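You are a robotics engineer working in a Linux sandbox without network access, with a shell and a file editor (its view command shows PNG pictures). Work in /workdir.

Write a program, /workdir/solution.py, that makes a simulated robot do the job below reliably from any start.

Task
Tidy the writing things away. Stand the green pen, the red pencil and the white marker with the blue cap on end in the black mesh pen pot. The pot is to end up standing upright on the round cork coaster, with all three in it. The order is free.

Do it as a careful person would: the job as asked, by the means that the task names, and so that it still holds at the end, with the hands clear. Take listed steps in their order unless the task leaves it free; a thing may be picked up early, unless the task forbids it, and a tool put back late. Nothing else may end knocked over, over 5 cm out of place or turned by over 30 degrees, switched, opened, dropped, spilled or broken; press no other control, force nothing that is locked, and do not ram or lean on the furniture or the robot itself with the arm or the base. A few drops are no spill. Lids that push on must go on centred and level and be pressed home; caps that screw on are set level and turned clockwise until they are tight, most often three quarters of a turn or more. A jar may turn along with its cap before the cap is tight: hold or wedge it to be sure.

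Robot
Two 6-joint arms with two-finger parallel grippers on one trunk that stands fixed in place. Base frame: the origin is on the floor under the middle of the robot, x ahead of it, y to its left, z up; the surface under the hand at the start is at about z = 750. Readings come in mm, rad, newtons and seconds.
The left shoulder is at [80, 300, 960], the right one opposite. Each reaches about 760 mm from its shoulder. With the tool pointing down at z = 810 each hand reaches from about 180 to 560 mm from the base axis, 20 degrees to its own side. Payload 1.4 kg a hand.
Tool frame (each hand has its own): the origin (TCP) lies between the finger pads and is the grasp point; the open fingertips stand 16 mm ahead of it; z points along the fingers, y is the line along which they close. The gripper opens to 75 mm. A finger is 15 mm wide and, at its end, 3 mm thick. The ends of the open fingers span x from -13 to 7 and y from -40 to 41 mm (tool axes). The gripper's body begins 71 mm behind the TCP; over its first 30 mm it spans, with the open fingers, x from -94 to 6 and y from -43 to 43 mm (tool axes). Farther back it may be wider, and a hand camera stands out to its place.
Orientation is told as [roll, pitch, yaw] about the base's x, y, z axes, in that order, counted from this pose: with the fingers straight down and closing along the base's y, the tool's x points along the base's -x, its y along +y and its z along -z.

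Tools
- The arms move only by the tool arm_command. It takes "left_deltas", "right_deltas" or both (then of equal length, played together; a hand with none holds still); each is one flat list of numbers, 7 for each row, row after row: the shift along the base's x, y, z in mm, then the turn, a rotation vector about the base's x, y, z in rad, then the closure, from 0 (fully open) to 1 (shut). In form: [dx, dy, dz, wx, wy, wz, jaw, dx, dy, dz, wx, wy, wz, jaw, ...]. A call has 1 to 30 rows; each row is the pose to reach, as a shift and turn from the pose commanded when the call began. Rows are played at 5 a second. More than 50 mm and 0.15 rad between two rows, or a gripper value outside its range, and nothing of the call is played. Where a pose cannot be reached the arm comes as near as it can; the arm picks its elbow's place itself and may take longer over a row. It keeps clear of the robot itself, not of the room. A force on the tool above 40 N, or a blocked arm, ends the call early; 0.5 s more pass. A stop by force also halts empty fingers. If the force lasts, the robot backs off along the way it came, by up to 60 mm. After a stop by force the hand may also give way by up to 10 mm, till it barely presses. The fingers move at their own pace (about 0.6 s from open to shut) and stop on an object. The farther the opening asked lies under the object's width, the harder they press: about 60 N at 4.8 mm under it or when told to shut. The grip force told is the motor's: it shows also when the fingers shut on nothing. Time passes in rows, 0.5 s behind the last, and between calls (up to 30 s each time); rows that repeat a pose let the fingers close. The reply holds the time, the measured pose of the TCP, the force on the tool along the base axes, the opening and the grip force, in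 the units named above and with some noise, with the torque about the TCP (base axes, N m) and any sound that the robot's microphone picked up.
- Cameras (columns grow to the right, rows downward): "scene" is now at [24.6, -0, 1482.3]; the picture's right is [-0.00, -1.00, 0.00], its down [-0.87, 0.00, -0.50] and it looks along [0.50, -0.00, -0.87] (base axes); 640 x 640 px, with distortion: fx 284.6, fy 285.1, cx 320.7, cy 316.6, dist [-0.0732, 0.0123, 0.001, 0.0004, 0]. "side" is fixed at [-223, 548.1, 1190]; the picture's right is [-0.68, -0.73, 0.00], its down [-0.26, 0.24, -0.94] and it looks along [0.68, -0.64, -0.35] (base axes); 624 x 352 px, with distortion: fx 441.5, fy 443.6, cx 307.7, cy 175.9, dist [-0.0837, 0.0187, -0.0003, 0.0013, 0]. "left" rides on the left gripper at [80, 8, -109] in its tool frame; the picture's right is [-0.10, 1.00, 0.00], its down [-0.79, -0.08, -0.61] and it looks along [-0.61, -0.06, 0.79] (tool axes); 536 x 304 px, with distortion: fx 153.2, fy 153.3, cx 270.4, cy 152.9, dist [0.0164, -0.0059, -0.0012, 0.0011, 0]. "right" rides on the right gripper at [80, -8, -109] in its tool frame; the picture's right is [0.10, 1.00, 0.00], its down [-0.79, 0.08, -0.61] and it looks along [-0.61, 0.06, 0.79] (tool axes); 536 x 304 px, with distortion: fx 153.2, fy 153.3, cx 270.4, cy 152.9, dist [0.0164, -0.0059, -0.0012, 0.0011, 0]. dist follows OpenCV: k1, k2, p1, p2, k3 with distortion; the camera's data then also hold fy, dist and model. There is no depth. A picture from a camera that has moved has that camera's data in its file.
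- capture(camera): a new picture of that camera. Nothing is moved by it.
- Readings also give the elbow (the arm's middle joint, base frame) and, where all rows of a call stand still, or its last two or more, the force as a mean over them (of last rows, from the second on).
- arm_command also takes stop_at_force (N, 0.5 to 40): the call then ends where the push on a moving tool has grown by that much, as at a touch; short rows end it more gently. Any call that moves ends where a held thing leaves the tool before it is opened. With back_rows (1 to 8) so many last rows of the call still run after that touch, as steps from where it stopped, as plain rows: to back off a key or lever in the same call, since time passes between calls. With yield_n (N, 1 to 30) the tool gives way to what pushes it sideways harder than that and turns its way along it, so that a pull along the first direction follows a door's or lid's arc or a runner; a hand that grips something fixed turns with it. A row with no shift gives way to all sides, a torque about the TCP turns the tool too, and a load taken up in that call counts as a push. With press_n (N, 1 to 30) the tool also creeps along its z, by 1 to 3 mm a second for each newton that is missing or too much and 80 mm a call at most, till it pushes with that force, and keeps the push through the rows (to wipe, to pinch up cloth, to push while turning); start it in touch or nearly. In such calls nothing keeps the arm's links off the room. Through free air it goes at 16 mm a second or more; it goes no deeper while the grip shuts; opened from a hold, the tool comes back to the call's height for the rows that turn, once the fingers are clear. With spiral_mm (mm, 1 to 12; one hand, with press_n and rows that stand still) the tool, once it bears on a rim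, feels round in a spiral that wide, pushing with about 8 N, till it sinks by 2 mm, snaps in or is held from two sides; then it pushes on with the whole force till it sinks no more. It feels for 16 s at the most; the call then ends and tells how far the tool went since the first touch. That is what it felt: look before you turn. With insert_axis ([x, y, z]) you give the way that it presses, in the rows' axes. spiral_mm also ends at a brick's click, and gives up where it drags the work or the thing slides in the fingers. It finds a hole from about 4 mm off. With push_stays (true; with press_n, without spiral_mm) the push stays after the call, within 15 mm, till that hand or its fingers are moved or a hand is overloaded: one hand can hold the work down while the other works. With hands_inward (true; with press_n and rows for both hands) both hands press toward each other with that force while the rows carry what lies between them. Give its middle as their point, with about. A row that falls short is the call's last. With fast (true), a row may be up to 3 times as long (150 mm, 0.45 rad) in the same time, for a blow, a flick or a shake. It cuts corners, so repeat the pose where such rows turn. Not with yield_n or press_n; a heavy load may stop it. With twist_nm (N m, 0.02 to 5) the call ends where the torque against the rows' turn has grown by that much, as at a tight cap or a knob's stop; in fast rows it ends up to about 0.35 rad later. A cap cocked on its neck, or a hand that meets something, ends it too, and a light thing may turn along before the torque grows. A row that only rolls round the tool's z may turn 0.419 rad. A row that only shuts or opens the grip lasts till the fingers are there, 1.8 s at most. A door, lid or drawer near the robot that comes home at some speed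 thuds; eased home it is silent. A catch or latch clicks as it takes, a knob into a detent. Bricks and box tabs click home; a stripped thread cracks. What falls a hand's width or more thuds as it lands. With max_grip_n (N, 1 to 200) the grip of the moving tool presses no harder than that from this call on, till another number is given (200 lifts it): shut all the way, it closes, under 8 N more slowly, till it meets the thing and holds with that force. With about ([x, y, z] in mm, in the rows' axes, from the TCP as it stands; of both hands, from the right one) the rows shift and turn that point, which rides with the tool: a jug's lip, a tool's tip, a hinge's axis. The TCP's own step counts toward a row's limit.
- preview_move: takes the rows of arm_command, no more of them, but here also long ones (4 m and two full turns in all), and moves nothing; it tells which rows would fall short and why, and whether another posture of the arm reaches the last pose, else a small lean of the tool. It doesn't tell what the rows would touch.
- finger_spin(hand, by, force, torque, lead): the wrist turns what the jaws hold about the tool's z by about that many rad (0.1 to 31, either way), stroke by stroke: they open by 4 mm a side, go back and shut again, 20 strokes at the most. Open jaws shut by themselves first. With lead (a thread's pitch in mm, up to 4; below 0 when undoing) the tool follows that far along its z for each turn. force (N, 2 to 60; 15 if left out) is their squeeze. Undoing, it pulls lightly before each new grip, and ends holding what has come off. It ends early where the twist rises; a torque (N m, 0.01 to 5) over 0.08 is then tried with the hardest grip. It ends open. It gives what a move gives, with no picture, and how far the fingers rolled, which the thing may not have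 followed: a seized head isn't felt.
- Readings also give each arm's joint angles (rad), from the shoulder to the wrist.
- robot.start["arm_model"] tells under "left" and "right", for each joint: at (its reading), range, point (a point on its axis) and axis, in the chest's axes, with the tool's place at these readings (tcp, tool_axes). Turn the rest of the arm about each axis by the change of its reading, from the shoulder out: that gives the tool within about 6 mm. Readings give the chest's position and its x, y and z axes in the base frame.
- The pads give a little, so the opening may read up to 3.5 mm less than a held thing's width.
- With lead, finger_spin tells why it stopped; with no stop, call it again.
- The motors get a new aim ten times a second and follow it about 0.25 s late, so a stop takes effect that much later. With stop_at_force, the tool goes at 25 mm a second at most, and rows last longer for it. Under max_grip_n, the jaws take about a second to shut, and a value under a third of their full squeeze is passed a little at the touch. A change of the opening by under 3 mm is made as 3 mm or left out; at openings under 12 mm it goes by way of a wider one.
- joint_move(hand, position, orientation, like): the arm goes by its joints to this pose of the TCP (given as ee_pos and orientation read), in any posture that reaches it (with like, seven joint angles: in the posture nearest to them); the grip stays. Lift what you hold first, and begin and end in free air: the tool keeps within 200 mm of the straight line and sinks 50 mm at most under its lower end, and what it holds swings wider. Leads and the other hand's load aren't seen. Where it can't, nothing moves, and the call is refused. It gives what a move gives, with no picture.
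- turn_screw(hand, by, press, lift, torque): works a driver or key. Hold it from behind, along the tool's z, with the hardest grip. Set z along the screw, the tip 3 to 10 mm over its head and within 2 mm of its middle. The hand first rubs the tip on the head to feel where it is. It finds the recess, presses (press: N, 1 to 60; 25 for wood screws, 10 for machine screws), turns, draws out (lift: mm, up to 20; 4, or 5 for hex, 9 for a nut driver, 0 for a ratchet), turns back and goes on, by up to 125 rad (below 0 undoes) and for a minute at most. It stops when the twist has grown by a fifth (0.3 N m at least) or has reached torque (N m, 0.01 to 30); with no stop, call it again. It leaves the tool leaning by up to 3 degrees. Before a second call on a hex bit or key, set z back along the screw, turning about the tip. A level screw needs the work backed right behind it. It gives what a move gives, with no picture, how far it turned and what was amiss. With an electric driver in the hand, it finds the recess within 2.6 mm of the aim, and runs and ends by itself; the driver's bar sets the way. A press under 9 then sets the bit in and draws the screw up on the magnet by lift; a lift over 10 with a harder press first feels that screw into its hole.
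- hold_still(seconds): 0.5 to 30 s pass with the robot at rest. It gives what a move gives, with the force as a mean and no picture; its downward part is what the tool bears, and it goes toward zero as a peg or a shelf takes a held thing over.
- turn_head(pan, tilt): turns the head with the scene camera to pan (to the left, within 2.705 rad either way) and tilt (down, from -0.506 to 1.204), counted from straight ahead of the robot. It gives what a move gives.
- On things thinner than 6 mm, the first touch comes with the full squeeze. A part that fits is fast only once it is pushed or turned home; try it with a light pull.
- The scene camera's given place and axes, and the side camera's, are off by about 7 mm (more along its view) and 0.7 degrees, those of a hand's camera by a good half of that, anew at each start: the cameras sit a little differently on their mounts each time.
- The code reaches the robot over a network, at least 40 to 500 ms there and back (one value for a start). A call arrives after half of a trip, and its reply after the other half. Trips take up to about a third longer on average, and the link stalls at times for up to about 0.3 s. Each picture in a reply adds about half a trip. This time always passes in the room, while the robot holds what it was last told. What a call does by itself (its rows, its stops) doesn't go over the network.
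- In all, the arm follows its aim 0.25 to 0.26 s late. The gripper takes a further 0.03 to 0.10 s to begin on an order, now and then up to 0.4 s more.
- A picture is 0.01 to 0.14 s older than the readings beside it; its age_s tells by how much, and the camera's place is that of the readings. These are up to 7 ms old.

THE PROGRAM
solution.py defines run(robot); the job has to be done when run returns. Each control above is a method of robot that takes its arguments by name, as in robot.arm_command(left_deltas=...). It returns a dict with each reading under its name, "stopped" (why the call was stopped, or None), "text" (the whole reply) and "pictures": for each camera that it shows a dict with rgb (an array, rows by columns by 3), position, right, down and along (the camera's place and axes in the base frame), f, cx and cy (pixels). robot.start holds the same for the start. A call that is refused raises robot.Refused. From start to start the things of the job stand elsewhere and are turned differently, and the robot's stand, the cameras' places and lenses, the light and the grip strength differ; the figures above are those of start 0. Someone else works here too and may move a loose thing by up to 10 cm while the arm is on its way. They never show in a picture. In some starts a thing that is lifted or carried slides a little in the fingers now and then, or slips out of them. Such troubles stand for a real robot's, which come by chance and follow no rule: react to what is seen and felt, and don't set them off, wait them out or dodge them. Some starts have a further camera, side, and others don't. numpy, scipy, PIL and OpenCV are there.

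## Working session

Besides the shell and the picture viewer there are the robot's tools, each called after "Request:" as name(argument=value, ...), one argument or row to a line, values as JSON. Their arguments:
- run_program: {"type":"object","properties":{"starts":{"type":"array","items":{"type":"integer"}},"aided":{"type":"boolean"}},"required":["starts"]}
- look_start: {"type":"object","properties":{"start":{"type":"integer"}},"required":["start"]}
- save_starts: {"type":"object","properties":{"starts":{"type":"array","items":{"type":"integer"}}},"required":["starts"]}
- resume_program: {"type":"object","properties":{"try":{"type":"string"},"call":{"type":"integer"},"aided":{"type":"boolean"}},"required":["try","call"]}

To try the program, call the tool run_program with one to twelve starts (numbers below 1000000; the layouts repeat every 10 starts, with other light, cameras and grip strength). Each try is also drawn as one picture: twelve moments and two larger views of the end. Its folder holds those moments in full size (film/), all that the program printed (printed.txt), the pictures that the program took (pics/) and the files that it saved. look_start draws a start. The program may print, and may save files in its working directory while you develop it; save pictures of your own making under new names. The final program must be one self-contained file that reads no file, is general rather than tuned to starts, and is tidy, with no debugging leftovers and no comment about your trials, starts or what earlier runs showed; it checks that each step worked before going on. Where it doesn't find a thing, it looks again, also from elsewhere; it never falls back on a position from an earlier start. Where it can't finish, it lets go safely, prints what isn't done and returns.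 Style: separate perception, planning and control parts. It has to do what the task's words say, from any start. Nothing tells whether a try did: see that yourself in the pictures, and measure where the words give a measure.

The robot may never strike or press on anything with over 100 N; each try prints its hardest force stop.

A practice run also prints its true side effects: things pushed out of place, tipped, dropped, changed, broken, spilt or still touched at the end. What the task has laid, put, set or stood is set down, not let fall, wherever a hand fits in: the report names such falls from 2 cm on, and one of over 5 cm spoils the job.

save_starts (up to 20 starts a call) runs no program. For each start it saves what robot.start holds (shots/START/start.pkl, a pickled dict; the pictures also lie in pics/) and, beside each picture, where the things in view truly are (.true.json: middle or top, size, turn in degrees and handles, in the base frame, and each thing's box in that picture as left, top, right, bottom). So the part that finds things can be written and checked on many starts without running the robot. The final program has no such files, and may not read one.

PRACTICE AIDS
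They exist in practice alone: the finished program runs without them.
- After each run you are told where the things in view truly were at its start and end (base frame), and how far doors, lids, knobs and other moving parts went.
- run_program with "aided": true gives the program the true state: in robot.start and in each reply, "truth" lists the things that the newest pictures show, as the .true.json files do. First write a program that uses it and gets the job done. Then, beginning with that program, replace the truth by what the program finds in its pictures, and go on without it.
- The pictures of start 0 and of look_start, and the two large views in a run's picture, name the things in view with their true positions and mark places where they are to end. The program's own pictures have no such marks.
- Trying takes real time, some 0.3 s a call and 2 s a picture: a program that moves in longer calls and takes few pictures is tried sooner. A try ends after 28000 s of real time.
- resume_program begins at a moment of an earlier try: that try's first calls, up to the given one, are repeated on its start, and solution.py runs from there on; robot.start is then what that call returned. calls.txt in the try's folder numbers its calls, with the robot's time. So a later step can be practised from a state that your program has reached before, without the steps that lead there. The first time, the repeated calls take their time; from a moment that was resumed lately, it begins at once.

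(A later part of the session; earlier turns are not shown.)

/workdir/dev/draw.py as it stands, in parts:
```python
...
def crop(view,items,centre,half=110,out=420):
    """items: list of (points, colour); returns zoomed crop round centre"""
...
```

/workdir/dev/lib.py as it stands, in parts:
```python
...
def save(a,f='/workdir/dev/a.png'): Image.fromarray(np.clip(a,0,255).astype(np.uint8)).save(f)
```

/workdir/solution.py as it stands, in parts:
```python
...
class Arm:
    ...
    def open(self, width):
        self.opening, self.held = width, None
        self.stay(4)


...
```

Request:
run_program(
  starts=[20310,21421,22532,23643,24754,25865,26976,27087,28198,29209,30320,31432],
  aided=false,
)

```text
start 20310: the program ran to its end; ended at 389 s after 166 calls; force stops 0; side effects: none; picture: runs/024_start20310/film.png
truly, at the start (base frame, mm): pencil middle [371.0, -96.0, 754.0], turned -65.0 degrees; pen pot middle [546.0, 120.0, 799.0], turned 89.0 degrees; pen middle [341.0, 214.0, 755.0], turned -96.0 degrees; marker pen middle [426.0, 228.0, 759.0], turned 119.0 degrees; coaster middle [507.0, -149.0, 753.0], turned 166.0 degrees; microfibre cloth middle [433.0, -382.0, 751.0], its own corners [[335.0, -298.0, 751.0], [348.0, -475.0, 751.0], [525.0, -463.0, 751.0], [512.0, -287.0, 751.0]], 100% lying open; forward arrow key middle [719.0, 329.0, 776.0], slid to -0.0 (shut 0.0, open 3.0); down arrow key middle [719.0, 348.0, 776.0], slid to -0.0 (shut 0.0, open 3.0); foam windscreen middle [710.0, 375.0, 1011.0], turned -88.0 degrees; back arrow key middle [719.0, 367.0, 776.0], slid to -0.0 (shut 0.0, open 3.0); fn key middle [719.0, 396.0, 776.0], slid to -0.0 (shut 0.0, open 3.0); microphone middle [737.0, 379.0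, 953.0], turned to -0.0 degrees (shut 0.0, open -45.0); menu key middle [719.0, 420.0, 776.0], slid to -0.0 (shut 0.0, open 3.0); up arrow key middle [738.0, 348.0, 778.0], slid to -0.0 (shut 0.0, open 3.0); second shift key middle [738.0, 387.0, 778.0], slid to -0.0 (shut 0.0, open 3.0); second alt key middle [719.0, 444.0, 776.0], slid to -0.0 (shut 0.0, open 3.0)
truly, at the end (base frame, mm): pencil middle [524.0, -157.0, 832.0], turned 126.0 degrees; pen pot middle [506.0, -150.0, 805.0], turned 83.0 degrees; pen middle [508.0, -160.0, 819.0], turned 38.0 degrees; marker pen middle [507.0, -145.0, 822.0], turned 50.0 degrees; coaster middle [507.0, -149.0, 753.0], turned 165.0 degrees; microfibre cloth middle [433.0, -382.0, 751.0], its own corners [[335.0, -298.0, 751.0], [348.0, -475.0, 751.0], [525.0, -463.0, 751.0], [512.0, -287.0, 751.0]], 100% lying open; foam windscreen middle [710.0, 375.0, 1011.0], turned -88.0 degrees
truly, parts that move: forward arrow key slides from 0 (shut) to 3 (open) mm: -0 at the start, -0 to -0 on the way, -0 at the end; down arrow key slides from 0 (shut) to 3 (open) mm: -0 at the start, -0 to -0 on the way, -0 at the end; back arrow key slides from 0 (shut) to 3 (open) mm: -0 at the start, -0 to -0 on the way, -0 at the end; fn key slides from 0 (shut) to 3 (open) mm: -0 at the start, -0 to -0 on the way, -0 at the end; microphone turns from 0 (shut) to -45 (open) degrees: -0 at the start, -0 to -0 on the way, -0 at the end; menu key slides from 0 (shut) to 3 (open) mm: -0 at the start, -0 to -0 on the way, -0 at the end; up arrow key slides from 0 (shut) to 3 (open) mm: -0 at the start, -0 to -0 on the way, -0 at the end; second shift key slides from 0 (shut) to 3 (open) mm: -0 at the start, -0 to -0 on the way, -0 at the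 end
Done: all three stand in the pot, the pot on the coaster.

start 21421: the program ran to its end; ended at 295 s after 146 calls; force stops 0; side effects: none; picture: runs/024_start21421/film.png
truly, at the start (base frame, mm): pencil middle [354.0, -206.0, 754.0], turned 10.0 degrees; pen pot middle [468.0, 88.0, 799.0], turned 165.0 degrees; pen middle [349.0, 159.0, 755.0], turned 177.0 degrees; marker pen middle [463.0, 297.0, 759.0], turned -15.0 degrees; coaster middle [446.0, -99.0, 753.0], turned -103.0 degrees; microfibre cloth middle [383.0, -382.0, 751.0], its own corners [[285.0, -298.0, 751.0], [298.0, -475.0, 751.0], [475.0, -463.0, 751.0], [462.0, -287.0, 751.0]], 100% lying open; forward arrow key middle [669.0, 329.0, 776.0], slid to -0.0 (shut 0.0, open 3.0); down arrow key middle [669.0, 348.0, 776.0], slid to -0.0 (shut 0.0, open 3.0); back arrow key middle [669.0, 367.0, 776.0], slid to -0.0 (shut 0.0, open 3.0); foam windscreen middle [660.0, 375.0, 1011.0], turned -88.0 degrees; microphone middle [687.0, 379.0, 953.0], turned to -0.0 degrees (shut 0.0, open -45.0); fn key middle [669.0, 396.0, 776.0], slid to -0.0 (shut 0.0, open 3.0); up arrow key middle [688.0, 348.0, 778.0], slid to -0.0 (shut 0.0, open 3.0); menu key middle [669.0, 420.0, 776.0], slid to -0.0 (shut 0.0, open 3.0); second shift key middle [688.0, 387.0, 778.0], slid to -0.0 (shut 0.0, open 3.0); second alt key middle [669.0, 444.0, 776.0], slid to -0.0 (shut 0.0, open 3.0)
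truly, at the end (base frame, mm): pencil middle [443.0, -73.0, 835.0], turned 51.0 degrees; pen pot middle [446.0, -97.0, 805.0], turned 149.0 degrees; pen middle [460.0, -97.0, 820.0], turned 57.0 degrees; marker pen middle [449.0, -84.0, 823.0], turned -126.0 degrees; coaster middle [446.0, -99.0, 753.0], turned -102.0 degrees; microfibre cloth middle [383.0, -382.0, 751.0], its own corners [[285.0, -298.0, 751.0], [298.0, -475.0, 751.0], [475.0, -463.0, 751.0], [462.0, -287.0, 751.0]], 100% lying open; foam windscreen middle [660.0, 375.0, 1011.0], turned -88.0 degrees; microphone middle [687.0, 379.0, 953.0], turned to -0.0 degrees (shut 0.0, open -45.0); forward arrow key middle [669.0, 329.0, 776.0], slid to -0.0 (shut 0.0, open 3.0); down arrow key middle [669.0, 348.0, 776.0], slid to -0.0 (shut 0.0, open 3.0); back arrow key middle [669.0, 367.0, 776.0], slid to -0.0 (shut 0.0, open 3.0); fn key middle [669.0, 396.0, 776.0], slid to -0.0 (shut 0.0, open 3.0); menu key middle [669.0, 420.0, 776.0], slid to -0.0 (shut 0.0, open 3.0)
truly, parts that move: forward arrow key slides from 0 (shut) to 3 (open) mm: -0 at the start, -0 to -0 on the way, -0 at the end; down arrow key slides from 0 (shut) to 3 (open) mm: -0 at the start, -0 to -0 on the way, -0 at the end; back arrow key slides from 0 (shut) to 3 (open) mm: -0 at the start, -0 to -0 on the way, -0 at the end; microphone turns from 0 (shut) to -45 (open) degrees: -0 at the start, -0 to -0 on the way, -0 at the end; fn key slides from 0 (shut) to 3 (open) mm: -0 at the start, -0 to -0 on the way, -0 at the end; up arrow key slides from 0 (shut) to 3 (open) mm: -0 at the start, -0 to -0 on the way, -0 at the end; menu key slides from 0 (shut) to 3 (open) mm: -0 at the start, -0 to -0 on the way, -0 at the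 end; second shift key slides from 0 (shut) to 3 (open) mm: -0 at the start, -0 to -0 on the way, -0 at the end
Done: all three stand in the pot, the pot on the coaster.

start 22532: the program ran to its end; ended at 337 s after 150 calls; force stops 0; side effects: none; picture: runs/024_start22532/film.png
truly, at the start (base frame, mm): pencil middle [453.0, -184.0, 754.0], turned -37.0 degrees; pen pot middle [479.0, -2.0, 799.0], turned -164.0 degrees; pen middle [479.0, 299.0, 755.0], turned -90.0 degrees; marker pen middle [560.0, 225.0, 759.0], turned 107.0 degrees; coaster middle [613.0, -177.0, 753.0], turned 147.0 degrees; microfibre cloth middle [533.0, -432.0, 751.0], its own corners [[435.0, -348.0, 751.0], [448.0, -525.0, 751.0], [625.0, -513.0, 751.0], [612.0, -337.0, 751.0]], 100% lying open; foam windscreen middle [810.0, 325.0, 1011.0], turned -88.0 degrees; down arrow key middle [819.0, 298.0, 776.0], slid to -0.0 (shut 0.0, open 3.0); back arrow key middle [819.0, 317.0, 776.0], slid to -0.0 (shut 0.0, open 3.0); forward arrow key middle [819.0, 279.0, 776.0], slid to -0.0 (shut 0.0, open 3.0); fn key middle [819.0, 346.0, 776.0], slid to -0.0 (shut 0.0, open 3.0); menu key middle [819.0, 370.0, 776.0], slid to -0.0 (shut 0.0, open 3.0); second alt key middle [819.0, 394.0, 776.0], slid to -0.0 (shut 0.0, open 3.0); microphone middle [837.0, 329.0, 953.0], turned to -0.0 degrees (shut 0.0, open -45.0)
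truly, at the end (base frame, mm): pencil middle [619.0, -163.0, 832.0], turned 42.0 degrees; pen pot middle [612.0, -179.0, 805.0], turned -151.0 degrees; pen middle [615.0, -204.0, 825.0], turned -9.0 degrees; marker pen middle [624.0, -184.0, 825.0], turned -27.0 degrees; coaster middle [614.0, -177.0, 753.0], turned 147.0 degrees; microfibre cloth middle [533.0, -432.0, 751.0], its own corners [[435.0, -348.0, 751.0], [448.0, -525.0, 751.0], [625.0, -513.0, 751.0], [612.0, -337.0, 751.0]], 100% lying open
truly, parts that move: down arrow key slides from 0 (shut) to 3 (open) mm: -0 at the start, -0 to -0 on the way, -0 at the end; back arrow key slides from 0 (shut) to 3 (open) mm: -0 at the start, -0 to -0 on the way, -0 at the end; forward arrow key slides from 0 (shut) to 3 (open) mm: -0 at the start, -0 to -0 on the way, -0 at the end; fn key slides from 0 (shut) to 3 (open) mm: -0 at the start, -0 to -0 on the way, -0 at the end; menu key slides from 0 (shut) to 3 (open) mm: -0 at the start, -0 to -0 on the way, -0 at the end; second alt key slides from 0 (shut) to 3 (open) mm: -0 at the start, -0 to -0 on the way, -0 at the end; microphone turns from 0 (shut) to -45 (open) degrees: -0 at the start, -0 to -0 on the way, -0 at the end; up arrow key slides from 0 (shut) to 3 (open) mm: -0 at the start, -0 to -0 on the way, -0 at the end
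Trying again: the pencil is not where it was
Done: all three stand in the pot, the pot on the coaster.

start 23643: the program ran to its end; ended at 366 s after 148 calls; force stops 0; side effects: none; picture: runs/024_start23643/film.png
truly, at the start (base frame, mm): pencil middle [572.0, -168.0, 754.0], turned -80.0 degrees; pen pot middle [430.0, -10.0, 799.0], turned -120.0 degrees; pen middle [359.0, 126.0, 755.0], turned 103.0 degrees; marker pen middle [444.0, 219.0, 759.0], turned -60.0 degrees; coaster middle [522.0, 95.0, 753.0], turned 150.0 degrees; forward arrow key middle [453.0, 423.0, 776.0], slid to -0.0 (shut 0.0, open 3.0); down arrow key middle [439.0, 436.0, 776.0], slid to -0.0 (shut 0.0, open 3.0); microphone middle [430.0, 471.0, 953.0], turned to -0.0 degrees (shut 0.0, open -45.0); back arrow key middle [426.0, 450.0, 776.0], slid to -0.0 (shut 0.0, open 3.0); up arrow key middle [453.0, 450.0, 778.0], slid to -0.0 (shut 0.0, open 3.0); foam windscreen middle [414.0, 449.0, 1011.0], turned -43.0 degrees; fn key middle [405.0, 470.0, 776.0], slid to -0.0 (shut 0.0, open 3.0); second shift key middle [425.0, 477.0, 778.0], slid to -0.0 (shut 0.0, open 3.0); menu key middle [388.0, 487.0, 776.0], slid to -0.0 (shut 0.0, open 3.0); pgdn key middle [495.0, 466.0, 781.0], slid to -0.0 (shut 0.0, open 3.0); enter key middle [442.0, 487.0, 780.0], slid to -0.0 (shut 0.0, open 3.0)
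truly, at the end (base frame, mm): pencil middle [525.0, 77.0, 834.0], turned 135.0 degrees; pen pot middle [527.0, 99.0, 805.0], turned -108.0 degrees; pen middle [521.0, 105.0, 820.0], turned 86.0 degrees; marker pen middle [536.0, 107.0, 823.0], turned -13.0 degrees; coaster middle [522.0, 95.0, 753.0], turned 150.0 degrees; foam windscreen middle [414.0, 449.0, 1011.0], turned -43.0 degrees; microphone middle [430.0, 471.0, 953.0], turned to -0.0 degrees (shut 0.0, open -45.0); back arrow key middle [426.0, 450.0, 776.0], slid to -0.0 (shut 0.0, open 3.0); down arrow key middle [439.0, 436.0, 776.0], slid to -0.0 (shut 0.0, open 3.0); fn key middle [405.0, 470.0, 776.0], slid to -0.0 (shut 0.0, open 3.0); forward arrow key middle [453.0, 423.0, 776.0], slid to -0.0 (shut 0.0, open 3.0); menu key middle [388.0, 487.0, 776.0], slid to -0.0 (shut 0.0, open 3.0); second alt key middle [371.0, 504.0, 776.0], slid to -0.0 (shut 0.0, open 3.0); up arrow key middle [453.0, 450.0, 778.0], slid to -0.0 (shut 0.0, open 3.0); second shift key middle [425.0, 477.0, 778.0], slid to -0.0 (shut 0.0, open 3.0); slash key middle [400.0, 502.0, 778.0], slid to -0.0 (shut 0.0, open 3.0)
truly, parts that move: forward arrow key slides from 0 (shut) to 3 (open) mm: -0 at the start, -0 to -0 on the way, -0 at the end; down arrow key slides from 0 (shut) to 3 (open) mm: -0 at the start, -0 to -0 on the way, -0 at the end; microphone turns from 0 (shut) to -45 (open) degrees: -0 at the start, -0 to -0 on the way, -0 at the end; back arrow key slides from 0 (shut) to 3 (open) mm: -0 at the start, -0 to -0 on the way, -0 at the end; up arrow key slides from 0 (shut) to 3 (open) mm: -0 at the start, -0 to -0 on the way, -0 at the end; fn key slides from 0 (shut) to 3 (open) mm: -0 at the start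, -0 to -0 on the way, -0 at the end; second shift key slides from 0 (shut) to 3 (open) mm: -0 at the start, -0 to -0 on the way, -0 at the end; menu key slides from 0 (shut) to 3 (open) mm: -0 at the start, -0 to -0 on the way, -0 at the end
Done: all three stand in the pot, the pot on the coaster.

start 24754: the program ran to its end; ended at 384 s after 180 calls; force stops 0; side effects: none; picture: runs/024_start24754/film.png
truly, at the start (base frame, mm): pencil middle [445.0, -219.0, 754.0], turned -100.0 degrees; pen pot middle [396.0, -29.0, 799.0], turned 74.0 degrees; pen middle [525.0, 224.0, 755.0], turned 11.0 degrees; marker pen middle [520.0, 56.0, 759.0], turned 52.0 degrees; coaster middle [539.0, -157.0, 753.0], turned 8.0 degrees; microfibre cloth middle [483.0, -432.0, 751.0], its own corners [[385.0, -348.0, 751.0], [398.0, -525.0, 751.0], [575.0, -513.0, 751.0], [562.0, -337.0, 751.0]], 100% lying open; foam windscreen middle [760.0, 325.0, 1011.0], turned -88.0 degrees; down arrow key middle [769.0, 298.0, 776.0], slid to -0.0 (shut 0.0, open 3.0); back arrow key middle [769.0, 317.0, 776.0], slid to -0.0 (shut 0.0, open 3.0); forward arrow key middle [769.0, 279.0, 776.0], slid to -0.0 (shut 0.0, open 3.0); fn key middle [769.0, 346.0, 776.0], slid to -0.0 (shut 0.0, open 3.0); menu key middle [769.0, 370.0, 776.0], slid to -0.0 (shut 0.0, open 3.0); microphone middle [787.0, 329.0, 953.0], turned to -0.0 degrees (shut 0.0, open -45.0); second alt key middle [769.0, 394.0, 776.0], slid to -0.0 (shut 0.0, open 3.0); up arrow key middle [788.0, 298.0, 778.0], slid to -0.0 (shut 0.0, open 3.0); second shift key middle [788.0, 337.0, 778.0], slid to -0.0 (shut 0.0, open 3.0)
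truly, at the end (base frame, mm): pencil middle [545.0, -135.0, 834.0], turned 22.0 degrees; pen pot middle [536.0, -155.0, 805.0], turned 21.0 degrees; pen middle [535.0, -167.0, 820.0], turned 19.0 degrees; marker pen middle [529.0, -152.0, 821.0], turned -162.0 degrees; coaster middle [540.0, -157.0, 753.0], turned 8.0 degrees; microfibre cloth middle [483.0, -432.0, 751.0], its own corners [[385.0, -348.0, 751.0], [398.0, -525.0, 751.0], [575.0, -513.0, 751.0], [562.0, -337.0, 751.0]], 100% lying open
truly, parts that move: down arrow key slides from 0 (shut) to 3 (open) mm: -0 at the start, -0 to -0 on the way, -0 at the end; back arrow key slides from 0 (shut) to 3 (open) mm: -0 at the start, -0 to -0 on the way, -0 at the end; forward arrow key slides from 0 (shut) to 3 (open) mm: -0 at the start, -0 to -0 on the way, -0 at the end; fn key slides from 0 (shut) to 3 (open) mm: -0 at the start, -0 to -0 on the way, -0 at the end; menu key slides from 0 (shut) to 3 (open) mm: -0 at the start, -0 to -0 on the way, -0 at the end; microphone turns from 0 (shut) to -45 (open) degrees: -0 at the start, -0 to -0 on the way, -0 at the end; second alt key slides from 0 (shut) to 3 (open) mm: -0 at the start, -0 to -0 on the way, -0 at the end; up arrow key slides from 0 (shut) to 3 (open) mm: -0 at the start, -0 to -0 on the way, -0 at the end
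Trying again: the left arm was stopped: stopped in row 6 (left hand): the held thing left the tool; the commanded pose is now the measured one
Done: all three stand in the pot, the pot on the coaster.

start 25865: the program ran to its end; ended at 273 s after 144 calls; force stops 0; side effects: none; picture: runs/024_start25865/film.png
truly, at the start (base frame, mm): pencil middle [314.0, -138.0, 754.0], turned -45.0 degrees; pen pot middle [401.0, 81.0, 799.0], turned -15.0 degrees; pen middle [304.0, 140.0, 755.0], turned -99.0 degrees; marker pen middle [494.0, 133.0, 759.0], turned -82.0 degrees; coaster middle [465.0, -193.0, 753.0], turned -156.0 degrees; microfibre cloth middle [383.0, -432.0, 751.0], its own corners [[285.0, -348.0, 751.0], [298.0, -525.0, 751.0], [475.0, -513.0, 751.0], [462.0, -337.0, 751.0]], 100% lying open; down arrow key middle [669.0, 298.0, 776.0], slid to -0.0 (shut 0.0, open 3.0); foam windscreen middle [660.0, 325.0, 1011.0], turned -88.0 degrees; back arrow key middle [669.0, 317.0, 776.0], slid to -0.0 (shut 0.0, open 3.0); forward arrow key middle [669.0, 279.0, 776.0], slid to -0.0 (shut 0.0, open 3.0); fn key middle [669.0, 346.0, 776.0], slid to -0.0 (shut 0.0, open 3.0); microphone middle [687.0, 329.0, 953.0], turned to -0.0 degrees (shut 0.0, open -45.0); menu key middle [669.0, 370.0, 776.0], slid to -0.0 (shut 0.0, open 3.0); second alt key middle [669.0, 394.0, 776.0], slid to -0.0 (shut 0.0, open 3.0); up arrow key middle [688.0, 298.0, 778.0], slid to -0.0 (shut 0.0, open 3.0); second shift key middle [688.0, 337.0, 778.0], slid to -0.0 (shut 0.0, open 3.0)
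truly, at the end (base frame, mm): pencil middle [446.0, -181.0, 832.0], turned -81.0 degrees; pen pot middle [460.0, -195.0, 805.0], turned -3.0 degrees; pen middle [475.0, -193.0, 821.0], turned -60.0 degrees; marker pen middle [467.0, -205.0, 824.0], turned 116.0 degrees; coaster middle [466.0, -193.0, 753.0], turned -156.0 degrees; microfibre cloth middle [383.0, -432.0, 751.0], its own corners [[285.0, -348.0, 751.0], [298.0, -525.0, 751.0], [475.0, -513.0, 751.0], [462.0, -337.0, 751.0]], 100% lying open; foam windscreen middle [660.0, 325.0, 1011.0], turned -88.0 degrees; microphone middle [687.0, 329.0, 953.0], turned to -0.0 degrees (shut 0.0, open -45.0); back arrow key middle [669.0, 317.0, 776.0], slid to -0.0 (shut 0.0, open 3.0); down arrow key middle [669.0, 298.0, 776.0], slid to -0.0 (shut 0.0, open 3.0); forward arrow key middle [669.0, 279.0, 776.0], slid to -0.0 (shut 0.0, open 3.0); fn key middle [669.0, 346.0, 776.0], slid to -0.0 (shut 0.0, open 3.0); menu key middle [669.0, 370.0, 776.0], slid to -0.0 (shut 0.0, open 3.0); second alt key middle [669.0, 394.0, 776.0], slid to -0.0 (shut 0.0, open 3.0)
truly, parts that move: down arrow key slides from 0 (shut) to 3 (open) mm: -0 at the start, -0 to -0 on the way, -0 at the end; back arrow key slides from 0 (shut) to 3 (open) mm: -0 at the start, -0 to -0 on the way, -0 at the end; forward arrow key slides from 0 (shut) to 3 (open) mm: -0 at the start, -0 to -0 on the way, -0 at the end; fn key slides from 0 (shut) to 3 (open) mm: -0 at the start, -0 to -0 on the way, -0 at the end; microphone turns from 0 (shut) to -45 (open) degrees: -0 at the start, -0 to -0 on the way, -0 at the end; menu key slides from 0 (shut) to 3 (open) mm: -0 at the start, -0 to -0 on the way, -0 at the end; second alt key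 slides from 0 (shut) to 3 (open) mm: -0 at the start, -0 to -0 on the way, -0 at the end; up arrow key slides from 0 (shut) to 3 (open) mm: -0 at the start, -0 to -0 on the way, -0 at the end
Done: all three stand in the pot, the pot on the coaster.

start 26976: the program ran to its end; ended at 361 s after 148 calls; force stops 0; side effects: none; picture: runs/024_start26976/film.png
truly, at the start (base frame, mm): pencil middle [422.0, -128.0, 754.0], turned 54.0 degrees; pen pot middle [421.0, 54.0, 799.0], turned 165.0 degrees; pen middle [438.0, 150.0, 755.0], turned -10.0 degrees; marker pen middle [572.0, 325.0, 759.0], turned -20.0 degrees; coaster middle [575.0, -150.0, 753.0], turned 39.0 degrees; microfibre cloth middle [483.0, -432.0, 751.0], its own corners [[385.0, -348.0, 751.0], [398.0, -525.0, 751.0], [575.0, -513.0, 751.0], [562.0, -337.0, 751.0]], 100% lying open; foam windscreen middle [760.0, 325.0, 1011.0], turned -88.0 degrees; down arrow key middle [769.0, 298.0, 776.0], slid to -0.0 (shut 0.0, open 3.0); back arrow key middle [769.0, 317.0, 776.0], slid to -0.0 (shut 0.0, open 3.0); forward arrow key middle [769.0, 279.0, 776.0], slid to -0.0 (shut 0.0, open 3.0); fn key middle [769.0, 346.0, 776.0], slid to -0.0 (shut 0.0, open 3.0); menu key middle [769.0, 370.0, 776.0], slid to -0.0 (shut 0.0, open 3.0); microphone middle [787.0, 329.0, 953.0], turned to -0.0 degrees (shut 0.0, open -45.0); second alt key middle [769.0, 394.0, 776.0], slid to -0.0 (shut 0.0, open 3.0); up arrow key middle [788.0, 298.0, 778.0], slid to -0.0 (shut 0.0, open 3.0); second shift key middle [788.0, 337.0, 778.0], slid to -0.0 (shut 0.0, open 3.0)
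truly, at the end (base frame, mm): pencil middle [584.0, -130.0, 835.0], turned 30.0 degrees; pen pot middle [579.0, -152.0, 805.0], turned 176.0 degrees; pen middle [578.0, -143.0, 820.0], turned -150.0 degrees; marker pen middle [585.0, -161.0, 821.0], turned 74.0 degrees; coaster middle [576.0, -150.0, 753.0], turned 39.0 degrees; microfibre cloth middle [483.0, -432.0, 751.0], its own corners [[385.0, -348.0, 751.0], [398.0, -525.0, 751.0], [575.0, -513.0, 751.0], [562.0, -337.0, 751.0]], 100% lying open
truly, parts that move: down arrow key slides from 0 (shut) to 3 (open) mm: -0 at the start, -0 to -0 on the way, -0 at the end; back arrow key slides from 0 (shut) to 3 (open) mm: -0 at the start, -0 to -0 on the way, -0 at the end; forward arrow key slides from 0 (shut) to 3 (open) mm: -0 at the start, -0 to -0 on the way, -0 at the end; fn key slides from 0 (shut) to 3 (open) mm: -0 at the start, -0 to -0 on the way, -0 at the end; menu key slides from 0 (shut) to 3 (open) mm: -0 at the start, -0 to -0 on the way, -0 at the end; microphone turns from 0 (shut) to -45 (open) degrees: -0 at the start, -0 to -0 on the way, -0 at the end; second alt key slides from 0 (shut) to 3 (open) mm: -0 at the start, -0 to -0 on the way, -0 at the end; up arrow key slides from 0 (shut) to 3 (open) mm: -0 at the start, -0 to -0 on the way, -0 at the end
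Trying again: the pen is not where it was
Done: all three stand in the pot, the pot on the coaster.

start 27087: the program ran to its end; ended at 297 s after 135 calls; force stops 0; side effects: none; picture: runs/024_start27087/film.png
truly, at the start (base frame, mm): pencil middle [344.0, -162.0, 754.0], turned 105.0 degrees; pen pot middle [302.0, 82.0, 799.0], turned -92.0 degrees; pen middle [306.0, 224.0, 755.0], turned -108.0 degrees; marker pen middle [424.0, 330.0, 759.0], turned 31.0 degrees; coaster middle [464.0, -116.0, 753.0], turned -31.0 degrees; microfibre cloth middle [383.0, -382.0, 751.0], its own corners [[285.0, -298.0, 751.0], [298.0, -475.0, 751.0], [475.0, -463.0, 751.0], [462.0, -287.0, 751.0]], 100% lying open; forward arrow key middle [669.0, 329.0, 776.0], slid to -0.0 (shut 0.0, open 3.0); down arrow key middle [669.0, 348.0, 776.0], slid to -0.0 (shut 0.0, open 3.0); foam windscreen middle [660.0, 375.0, 1011.0], turned -88.0 degrees; back arrow key middle [669.0, 367.0, 776.0], slid to -0.0 (shut 0.0, open 3.0); microphone middle [687.0, 379.0, 953.0], turned to -0.0 degrees (shut 0.0, open -45.0); fn key middle [669.0, 396.0, 776.0], slid to -0.0 (shut 0.0, open 3.0); up arrow key middle [688.0, 348.0, 778.0], slid to -0.0 (shut 0.0, open 3.0); menu key middle [669.0, 420.0, 776.0], slid to -0.0 (shut 0.0, open 3.0); second shift key middle [688.0, 387.0, 778.0], slid to -0.0 (shut 0.0, open 3.0); second alt key middle [669.0, 444.0, 776.0], slid to -0.0 (shut 0.0, open 3.0)
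truly, at the end (base frame, mm): pencil middle [451.0, -101.0, 835.0], turned 83.0 degrees; pen pot middle [466.0, -119.0, 805.0], turned -94.0 degrees; pen middle [460.0, -126.0, 818.0], turned 100.0 degrees; marker pen middle [477.0, -130.0, 824.0], turned 101.0 degrees; coaster middle [464.0, -116.0, 753.0], turned -31.0 degrees; microfibre cloth middle [383.0, -382.0, 751.0], its own corners [[285.0, -298.0, 751.0], [298.0, -475.0, 751.0], [475.0, -463.0, 751.0], [462.0, -287.0, 751.0]], 100% lying open; foam windscreen middle [660.0, 375.0, 1011.0], turned -88.0 degrees; microphone middle [687.0, 379.0, 953.0], turned to -0.0 degrees (shut 0.0, open -45.0); forward arrow key middle [669.0, 329.0, 776.0], slid to -0.0 (shut 0.0, open 3.0); back arrow key middle [669.0, 367.0, 776.0], slid to -0.0 (shut 0.0, open 3.0); fn key middle [669.0, 396.0, 776.0], slid to -0.0 (shut 0.0, open 3.0)
truly, parts that move: forward arrow key slides from 0 (shut) to 3 (open) mm: -0 at the start, -0 to -0 on the way, -0 at the end; down arrow key slides from 0 (shut) to 3 (open) mm: -0 at the start, -0 to -0 on the way, -0 at the end; back arrow key slides from 0 (shut) to 3 (open) mm: -0 at the start, -0 to -0 on the way, -0 at the end; microphone turns from 0 (shut) to -45 (open) degrees: -0 at the start, -0 to -0 on the way, -0 at the end; fn key slides from 0 (shut) to 3 (open) mm: -0 at the start, -0 to -0 on the way, -0 at the end; up arrow key slides from 0 (shut) to 3 (open) mm: -0 at the start, -0 to -0 on the way, -0 at the end; menu key slides from 0 (shut) to 3 (open) mm: -0 at the start, -0 to -0 on the way, -0 at the end; second shift key slides from 0 (shut) to 3 (open) mm: -0 at the start, -0 to -0 on the way, -0 at the end
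Done: all three stand in the pot, the pot on the coaster.

start 28198: the program ran to its end; ended at 289 s after 148 calls; force stops 0; side effects: none; picture: runs/024_start28198/film.png
truly, at the start (base frame, mm): pencil middle [350.0, -97.0, 754.0], turned -44.0 degrees; pen pot middle [321.0, 65.0, 799.0], turned 18.0 degrees; pen middle [269.0, 218.0, 755.0], turned 98.0 degrees; marker pen middle [420.0, 222.0, 759.0], turned -51.0 degrees; coaster middle [474.0, 48.0, 753.0], turned -102.0 degrees; microfibre cloth middle [383.0, -382.0, 751.0], its own corners [[285.0, -298.0, 751.0], [298.0, -475.0, 751.0], [475.0, -463.0, 751.0], [462.0, -287.0, 751.0]], 100% lying open; forward arrow key middle [669.0, 329.0, 776.0], slid to -0.0 (shut 0.0, open 3.0); down arrow key middle [669.0, 348.0, 776.0], slid to -0.0 (shut 0.0, open 3.0); back arrow key middle [669.0, 367.0, 776.0], slid to -0.0 (shut 0.0, open 3.0); foam windscreen middle [660.0, 375.0, 1011.0], turned -88.0 degrees; microphone middle [687.0, 379.0, 953.0], turned to -0.0 degrees (shut 0.0, open -45.0); fn key middle [669.0, 396.0, 776.0], slid to -0.0 (shut 0.0, open 3.0); up arrow key middle [688.0, 348.0, 778.0], slid to -0.0 (shut 0.0, open 3.0); menu key middle [669.0, 420.0, 776.0], slid to -0.0 (shut 0.0, open 3.0); second shift key middle [688.0, 387.0, 778.0], slid to -0.0 (shut 0.0, open 3.0); second alt key middle [669.0, 444.0, 776.0], slid to -0.0 (shut 0.0, open 3.0)
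truly, at the end (base frame, mm): pencil middle [494.0, 60.0, 833.0], turned 67.0 degrees; pen pot middle [477.0, 50.0, 805.0], turned 53.0 degrees; pen middle [479.0, 33.0, 821.0], turned -17.0 degrees; marker pen middle [477.0, 62.0, 823.0], turned -100.0 degrees; coaster middle [474.0, 48.0, 753.0], turned -103.0 degrees; microfibre cloth middle [383.0, -382.0, 751.0], its own corners [[285.0, -298.0, 751.0], [298.0, -475.0, 751.0], [475.0, -463.0, 751.0], [462.0, -287.0, 751.0]], 100% lying open; foam windscreen middle [660.0, 375.0, 1011.0], turned -88.0 degrees; microphone middle [687.0, 379.0, 953.0], turned to -0.0 degrees (shut 0.0, open -45.0); forward arrow key middle [669.0, 329.0, 776.0], slid to -0.0 (shut 0.0, open 3.0); down arrow key middle [669.0, 348.0, 776.0], slid to -0.0 (shut 0.0, open 3.0); back arrow key middle [669.0, 367.0, 776.0], slid to -0.0 (shut 0.0, open 3.0); fn key middle [669.0, 396.0, 776.0], slid to -0.0 (shut 0.0, open 3.0)
truly, parts that move: forward arrow key slides from 0 (shut) to 3 (open) mm: -0 at the start, -0 to -0 on the way, -0 at the end; down arrow key slides from 0 (shut) to 3 (open) mm: -0 at the start, -0 to -0 on the way, -0 at the end; back arrow key slides from 0 (shut) to 3 (open) mm: -0 at the start, -0 to -0 on the way, -0 at the end; microphone turns from 0 (shut) to -45 (open) degrees: -0 at the start, -0 to -0 on the way, -0 at the end; fn key slides from 0 (shut) to 3 (open) mm: -0 at the start, -0 to -0 on the way, -0 at the end; up arrow key slides from 0 (shut) to 3 (open) mm: -0 at the start, -0 to -0 on the way, -0 at the end; menu key slides from 0 (shut) to 3 (open) mm: -0 at the start, -0 to -0 on the way, -0 at the end; second shift key slides from 0 (shut) to 3 (open) mm: -0 at the start, -0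 to -0 on the way, -0 at the end
Done: all three stand in the pot, the pot on the coaster.

start 29209: the program ran to its end; ended at 324 s after 173 calls; force stops 0; side effects: none; picture: runs/024_start29209/film.png
truly, at the start (base frame, mm): pencil middle [417.0, -224.0, 754.0], turned 170.0 degrees; pen pot middle [519.0, 48.0, 799.0], turned 6.0 degrees; pen middle [389.0, 300.0, 755.0], turned 69.0 degrees; marker pen middle [564.0, 284.0, 759.0], turned 117.0 degrees; coaster middle [556.0, -93.0, 753.0], turned 163.0 degrees; microfibre cloth middle [483.0, -432.0, 751.0], its own corners [[385.0, -348.0, 751.0], [398.0, -525.0, 751.0], [575.0, -513.0, 751.0], [562.0, -337.0, 751.0]], 100% lying open; foam windscreen middle [760.0, 325.0, 1011.0], turned -88.0 degrees; down arrow key middle [769.0, 298.0, 776.0], slid to -0.0 (shut 0.0, open 3.0); back arrow key middle [769.0, 317.0, 776.0], slid to -0.0 (shut 0.0, open 3.0); forward arrow key middle [769.0, 279.0, 776.0], slid to -0.0 (shut 0.0, open 3.0); fn key middle [769.0, 346.0, 776.0], slid to -0.0 (shut 0.0, open 3.0); menu key middle [769.0, 370.0, 776.0], slid to -0.0 (shut 0.0, open 3.0); microphone middle [787.0, 329.0, 953.0], turned to -0.0 degrees (shut 0.0, open -45.0); second alt key middle [769.0, 394.0, 776.0], slid to -0.0 (shut 0.0, open 3.0); up arrow key middle [788.0, 298.0, 778.0], slid to -0.0 (shut 0.0, open 3.0); second shift key middle [788.0, 337.0, 778.0], slid to -0.0 (shut 0.0, open 3.0)
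truly, at the end (base frame, mm): pencil middle [542.0, -81.0, 833.0], turned -84.0 degrees; pen pot middle [559.0, -94.0, 805.0], turned 10.0 degrees; pen middle [570.0, -91.0, 820.0], turned 123.0 degrees; marker pen middle [558.0, -100.0, 821.0], turned -57.0 degrees; coaster middle [557.0, -93.0, 753.0], turned 163.0 degrees; microfibre cloth middle [483.0, -432.0, 751.0], its own corners [[385.0, -348.0, 751.0], [398.0, -525.0, 751.0], [575.0, -513.0, 751.0], [562.0, -337.0, 751.0]], 100% lying open
truly, parts that move: down arrow key slides from 0 (shut) to 3 (open) mm: -0 at the start, -0 to -0 on the way, -0 at the end; back arrow key slides from 0 (shut) to 3 (open) mm: -0 at the start, -0 to -0 on the way, -0 at the end; forward arrow key slides from 0 (shut) to 3 (open) mm: -0 at the start, -0 to -0 on the way, -0 at the end; fn key slides from 0 (shut) to 3 (open) mm: -0 at the start, -0 to -0 on the way, -0 at the end; menu key slides from 0 (shut) to 3 (open) mm: -0 at the start, -0 to -0 on the way, -0 at the end; microphone turns from 0 (shut) to -45 (open) degrees: -0 at the start, -0 to -0 on the way, -0 at the end; second alt key slides from 0 (shut) to 3 (open) mm: -0 at the start, -0 to -0 on the way, -0 at the end; up arrow key slides from 0 (shut) to 3 (open) mm: -0 at the start, -0 to -0 on the way, -0 at the end
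Done: all three stand in the pot, the pot on the coaster.

start 30320: the program ran to its end; ended at 370 s after 148 calls; force stops 0; side effects: none; picture: runs/024_start30320/film.png
truly, at the start (base frame, mm): pencil middle [371.0, -96.0, 754.0], turned -65.0 degrees; pen pot middle [546.0, 120.0, 799.0], turned 89.0 degrees; pen middle [341.0, 214.0, 755.0], turned -96.0 degrees; marker pen middle [426.0, 228.0, 759.0], turned 119.0 degrees; coaster middle [507.0, -149.0, 753.0], turned 166.0 degrees; microfibre cloth middle [433.0, -382.0, 751.0], its own corners [[335.0, -298.0, 751.0], [348.0, -475.0, 751.0], [525.0, -463.0, 751.0], [512.0, -287.0, 751.0]], 100% lying open; down arrow key middle [719.0, 348.0, 776.0], slid to -0.0 (shut 0.0, open 3.0); foam windscreen middle [710.0, 375.0, 1011.0], turned -88.0 degrees; back arrow key middle [719.0, 367.0, 776.0], slid to -0.0 (shut 0.0, open 3.0); fn key middle [719.0, 396.0, 776.0], slid to -0.0 (shut 0.0, open 3.0); microphone middle [737.0, 379.0, 953.0], turned to -0.0 degrees (shut 0.0, open -45.0); menu key middle [719.0, 420.0, 776.0], slid to -0.0 (shut 0.0, open 3.0); up arrow key middle [738.0, 348.0, 778.0], slid to -0.0 (shut 0.0, open 3.0); second shift key middle [738.0, 387.0, 778.0], slid to -0.0 (shut 0.0, open 3.0); second alt key middle [719.0, 444.0, 776.0], slid to -0.0 (shut 0.0, open 3.0); enter key middle [757.0, 382.0, 780.0], slid to -0.0 (shut 0.0, open 3.0)
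truly, at the end (base frame, mm): pencil middle [531.0, -156.0, 834.0], turned 18.0 degrees; pen pot middle [512.0, -148.0, 805.0], turned 76.0 degrees; pen middle [517.0, -147.0, 818.0], turned -168.0 degrees; marker pen middle [492.0, -142.0, 827.0], turned -161.0 degrees; coaster middle [507.0, -149.0, 753.0], turned 166.0 degrees; microfibre cloth middle [433.0, -382.0, 751.0], its own corners [[335.0, -298.0, 751.0], [348.0, -475.0, 751.0], [525.0, -463.0, 751.0], [512.0, -287.0, 751.0]], 100% lying open; foam windscreen middle [710.0, 375.0, 1011.0], turned -88.0 degrees
truly, parts that move: down arrow key slides from 0 (shut) to 3 (open) mm: -0 at the start, -0 to -0 on the way, -0 at the end; back arrow key slides from 0 (shut) to 3 (open) mm: -0 at the start, -0 to -0 on the way, -0 at the end; fn key slides from 0 (shut) to 3 (open) mm: -0 at the start, -0 to -0 on the way, -0 at the end; microphone turns from 0 (shut) to -45 (open) degrees: -0 at the start, -0 to -0 on the way, -0 at the end; menu key slides from 0 (shut) to 3 (open) mm: -0 at the start, -0 to -0 on the way, -0 at the end; up arrow key slides from 0 (shut) to 3 (open) mm: -0 at the start, -0 to -0 on the way, -0 at the end; second shift key slides from 0 (shut) to 3 (open) mm: -0 at the start, -0 to -0 on the way, -0 at the end; second alt key slides from 0 (shut) to 3 (open) mm: -0 at the start, -0 to -0 on the way, -0 at the end
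Trying again: the marker is not where it was
Done: all three stand in the pot, the pot on the coaster.

start 31432: the program ran to its end; ended at 330 s after 148 calls; force stops 0; side effects: none; picture: runs/024_start31432/film.png
truly, at the start (base frame, mm): pencil middle [453.0, -184.0, 754.0], turned -37.0 degrees; pen pot middle [479.0, -2.0, 799.0], turned -164.0 degrees; pen middle [479.0, 299.0, 755.0], turned -90.0 degrees; marker pen middle [560.0, 225.0, 759.0], turned 107.0 degrees; coaster middle [613.0, -177.0, 753.0], turned 147.0 degrees; microfibre cloth middle [533.0, -432.0, 751.0], its own corners [[435.0, -348.0, 751.0], [448.0, -525.0, 751.0], [625.0, -513.0, 751.0], [612.0, -337.0, 751.0]], 100% lying open; foam windscreen middle [810.0, 325.0, 1011.0], turned -88.0 degrees; down arrow key middle [819.0, 298.0, 776.0], slid to -0.0 (shut 0.0, open 3.0); back arrow key middle [819.0, 317.0, 776.0], slid to -0.0 (shut 0.0, open 3.0); forward arrow key middle [819.0, 279.0, 776.0], slid to -0.0 (shut 0.0, open 3.0); fn key middle [819.0, 346.0, 776.0], slid to -0.0 (shut 0.0, open 3.0); menu key middle [819.0, 370.0, 776.0], slid to -0.0 (shut 0.0, open 3.0); second alt key middle [819.0, 394.0, 776.0], slid to -0.0 (shut 0.0, open 3.0); microphone middle [837.0, 329.0, 953.0], turned to -0.0 degrees (shut 0.0, open -45.0)
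truly, at the end (base frame, mm): pencil middle [609.0, -164.0, 833.0], turned 73.0 degrees; pen pot middle [611.0, -182.0, 805.0], turned -160.0 degrees; pen middle [626.0, -175.0, 821.0], turned -42.0 degrees; marker pen middle [612.0, -193.0, 823.0], turned -103.0 degrees; coaster middle [614.0, -177.0, 753.0], turned 147.0 degrees; microfibre cloth middle [533.0, -432.0, 751.0], its own corners [[435.0, -348.0, 751.0], [448.0, -525.0, 751.0], [625.0, -513.0, 751.0], [612.0, -337.0, 751.0]], 100% lying open
truly, parts that move: down arrow key slides from 0 (shut) to 3 (open) mm: -0 at the start, -0 to -0 on the way, -0 at the end; back arrow key slides from 0 (shut) to 3 (open) mm: -0 at the start, -0 to -0 on the way, -0 at the end; forward arrow key slides from 0 (shut) to 3 (open) mm: -0 at the start, -0 to -0 on the way, -0 at the end; fn key slides from 0 (shut) to 3 (open) mm: -0 at the start, -0 to -0 on the way, -0 at the end; menu key slides from 0 (shut) to 3 (open) mm: -0 at the start, -0 to -0 on the way, -0 at the end; second alt key slides from 0 (shut) to 3 (open) mm: -0 at the start, -0 to -0 on the way, -0 at the end; microphone turns from 0 (shut) to -45 (open) degrees: -0 at the start, -0 to -0 on the way, -0 at the end; up arrow key slides from 0 (shut) to 3 (open) mm: -0 at the start, -0 to -0 on the way, -0 at the end
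Trying again: the pencil is not where it was
Done: all three stand in the pot, the pot on the coaster.
```

```bash
cd /workdir && python3 dev/ends.py 024; md5sum solution.py dev/final_v2.py runs/024_start20310/solution.py; cat runs/024_start24754/calls.txt | awk '{printf "%s:%s:%s ", $1,$2,substr($4,1,3)}' | fold -w 200; echo; cat runs/024_start24754/printed.txt; ls runs/024_start24754/pics/*scene.png | xargs -n1 basename | tr '\n' ' '
```

```text
0e066e388b5bc5656c67a69083a73561  solution.py
0e066e388b5bc5656c67a69083a73561  dev/final_v2.py
0e066e388b5bc5656c67a69083a73561  runs/024_start20310/solution.py
1:1.1:tur 2:1.1:cap 3:1.5:cap 4:2.0:cap 5:4.8:arm 6:7.0:arm 7:7.0:cap 8:7.3:cap 9:7.9:cap 10:17.5:arm 11:21.5:arm 12:21.5:cap 13:22.0:cap 14:24.3:arm 15:24.3:cap 16:26.2:arm 17:29.2:arm 18:31.2:arm 19
:33.1:arm 20:38.5:arm 21:43.3:arm 22:43.3:cap 23:43.9:cap 24:45.8:arm 25:46.8:arm 26:50.1:arm 27:50.2:cap 28:50.7:cap 29:54.0:arm 30:55.4:arm 31:57.5:arm 32:62.7:arm 33:64.5:arm 34:66.8:arm 35:66.9:ca
p 36:67.3:cap 37:67.9:cap 38:78.6:arm 39:81.6:arm 40:81.7:cap 41:82.2:cap 42:84.4:arm 43:84.5:cap 44:86.1:arm 45:88.9:arm 46:90.8:arm 47:92.6:arm 48:94.8:arm 49:96.4:arm 50:99.4:arm 51:101.2:arm 52:10
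3.7:arm 53:103.8:cap 54:104.2:cap 55:104.8:cap 56:114.5:arm 57:117.5:arm 58:117.6:cap 59:118.1:cap 60:120.2:arm 61:120.2:cap 62:121.9:arm 63:122.9:arm 64:123.8:arm 65:126.6:arm 66:128.6:arm 67:130.3:a
rm 68:135.8:arm 69:141.0:arm 70:141.1:cap 71:141.7:cap 72:149.0:arm 73:154.6:arm 74:160.2:arm 75:160.2:cap 76:160.8:cap 77:163.4:arm 78:166.7:arm 79:166.8:cap 80:167.3:cap 81:171.1:arm 82:172.5:arm 83
:174.6:arm 84:179.8:arm 85:181.6:arm 86:184.0:arm 87:184.0:cap 88:184.4:cap 89:184.9:cap 90:195.1:arm 91:200.7:arm 92:200.8:cap 93:201.3:cap 94:203.6:arm 95:203.7:cap 96:205.4:arm 97:208.2:arm 98:210.
3:arm 99:212.1:arm 100:218.1:arm 101:223.9:arm 102:223.9:cap 103:224.4:cap 104:227.1:arm 105:230.5:arm 106:230.5:cap 107:231.0:cap 108:235.4:arm 109:236.8:arm 110:238.9:arm 111:241.5:arm 112:246.8:arm
 113:248.5:arm 114:248.6:cap 115:249.0:cap 116:249.5:cap 117:261.4:arm 118:265.1:arm 119:270.6:arm 120:270.6:cap 121:271.0:cap 122:271.6:cap 123:276.6:arm 124:276.7:cap 125:277.1:cap 126:277.6:cap 127
:281.7:arm 128:282.7:arm 129:284.4:arm 130:287.0:arm 131:288.4:arm 132:289.6:arm 133:289.6:cap 134:290.0:cap 135:290.5:cap 136:292.8:arm 137:294.4:arm 138:296.0:arm 139:296.0:cap 140:296.4:cap 141:296
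.9:cap 142:299.2:arm 143:300.8:arm 144:302.3:arm 145:303.9:arm 146:303.9:cap 147:304.4:cap 148:305.0:cap 149:306.8:arm 150:307.9:arm 151:308.9:arm 152:309.8:arm 153:309.9:cap 154:310.4:cap 155:310.8:c
ap 156:312.6:arm 157:312.6:cap 158:313.0:cap 159:313.5:cap 160:315.3:arm 161:318.1:arm 162:319.4:arm 163:322.0:arm 164:325.9:arm 165:329.4:arm 166:332.8:arm 167:334.6:arm 168:334.6:cap 169:335.0:cap 1
70:335.6:cap 171:346.6:arm 172:350.8:arm 173:350.8:cap 174:351.2:cap 175:362.8:arm 176:366.9:arm 177:370.0:arm 178:370.1:cap 179:370.6:cap 180:383.6:arm 
Trying again: the left arm was stopped: stopped in row 6 (left hand): the held thing left the tool; the commanded pose is now the measured one
Done: all three stand in the pot, the pot on the coaster.
000_scene.png 002_scene.png 008_scene.png 015_scene.png 027_scene.png 033_scene.png 042_scene.png 049_scene.png 064_scene.png 071_scene.png 085_scene.png 091_scene.png 095_scene.png 103_scene.png 110_scene.png 122_scene.png 126_scene.png 134_scene.png 143_scene.png 147_scene.png 156_scene.png 162_scene.png 169_scene.png 176_scene.png 180_scene.png 190_scene.png 196_scene.png 202_scene.png 
```

View /workdir/dev/ends.png

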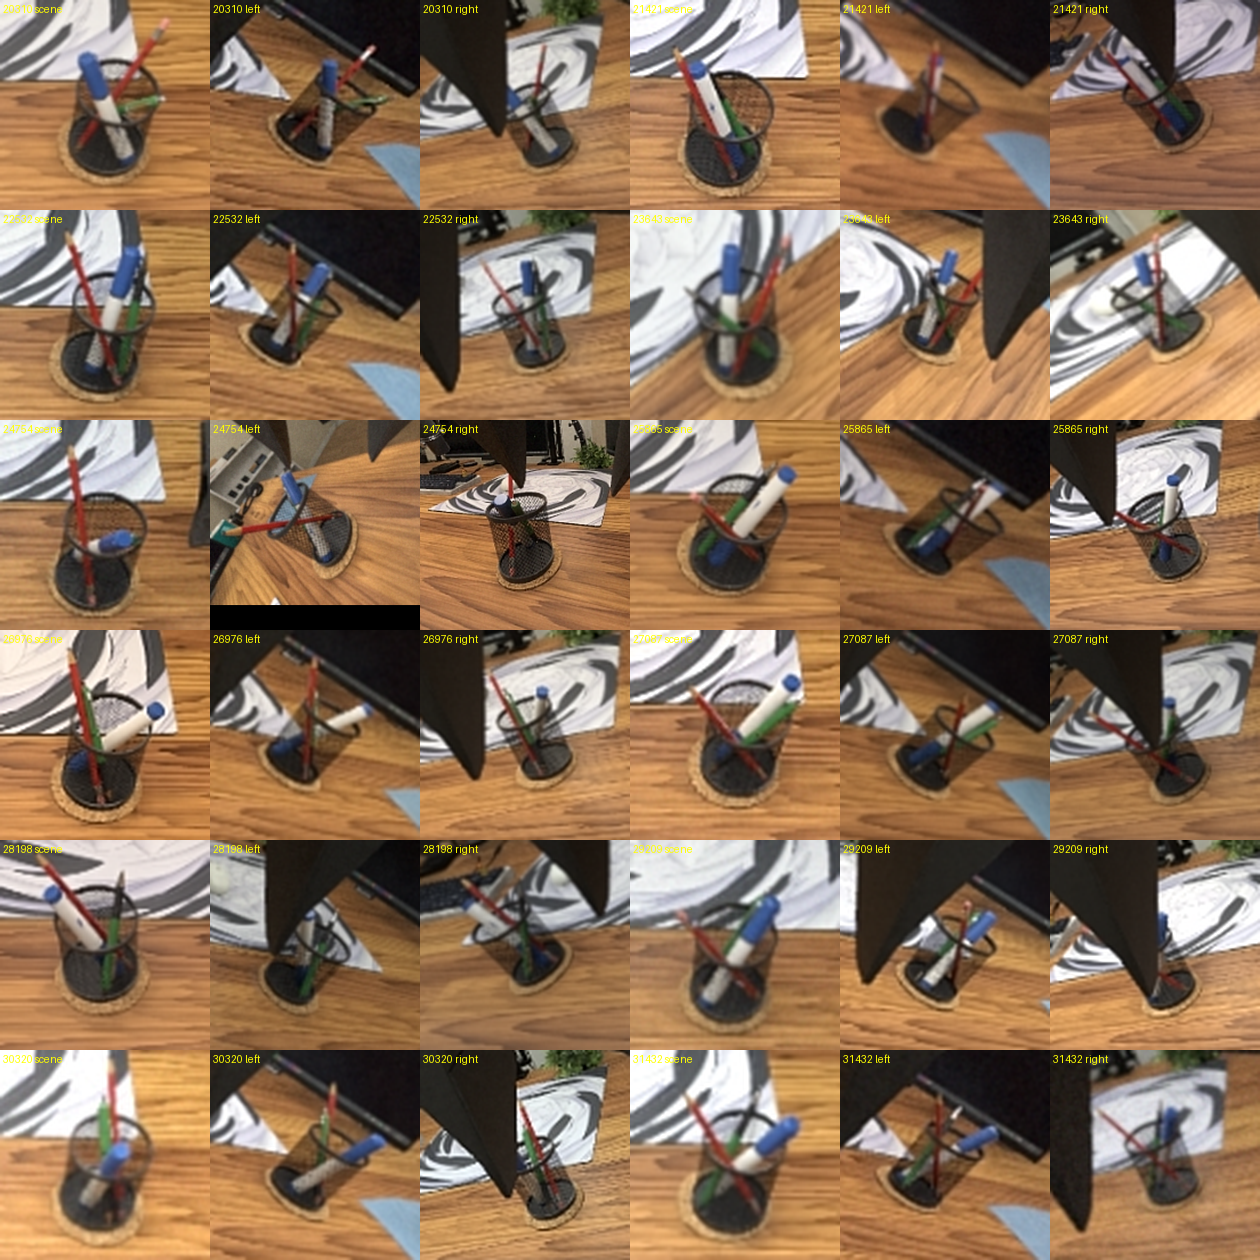

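```bash
cd /workdir && python3 -c "
from PIL import Image
d='runs/024_start24754/pics/'
W=Image.new('RGB',(1500,420))
for i,n in enumerate(['042_scene','049_scene','064_scene']):
    W.paste(Image.open(d+n+'.png').crop((170,170,420,380)).resize((500,420),Image.LANCZOS),(500*i,0))
W.save('dev/a.png')
"; grep -n "truth\|pickle\|/workdir\|start [0-9]\|TODO\|debug" solution.py
```

```text
(no output)
```

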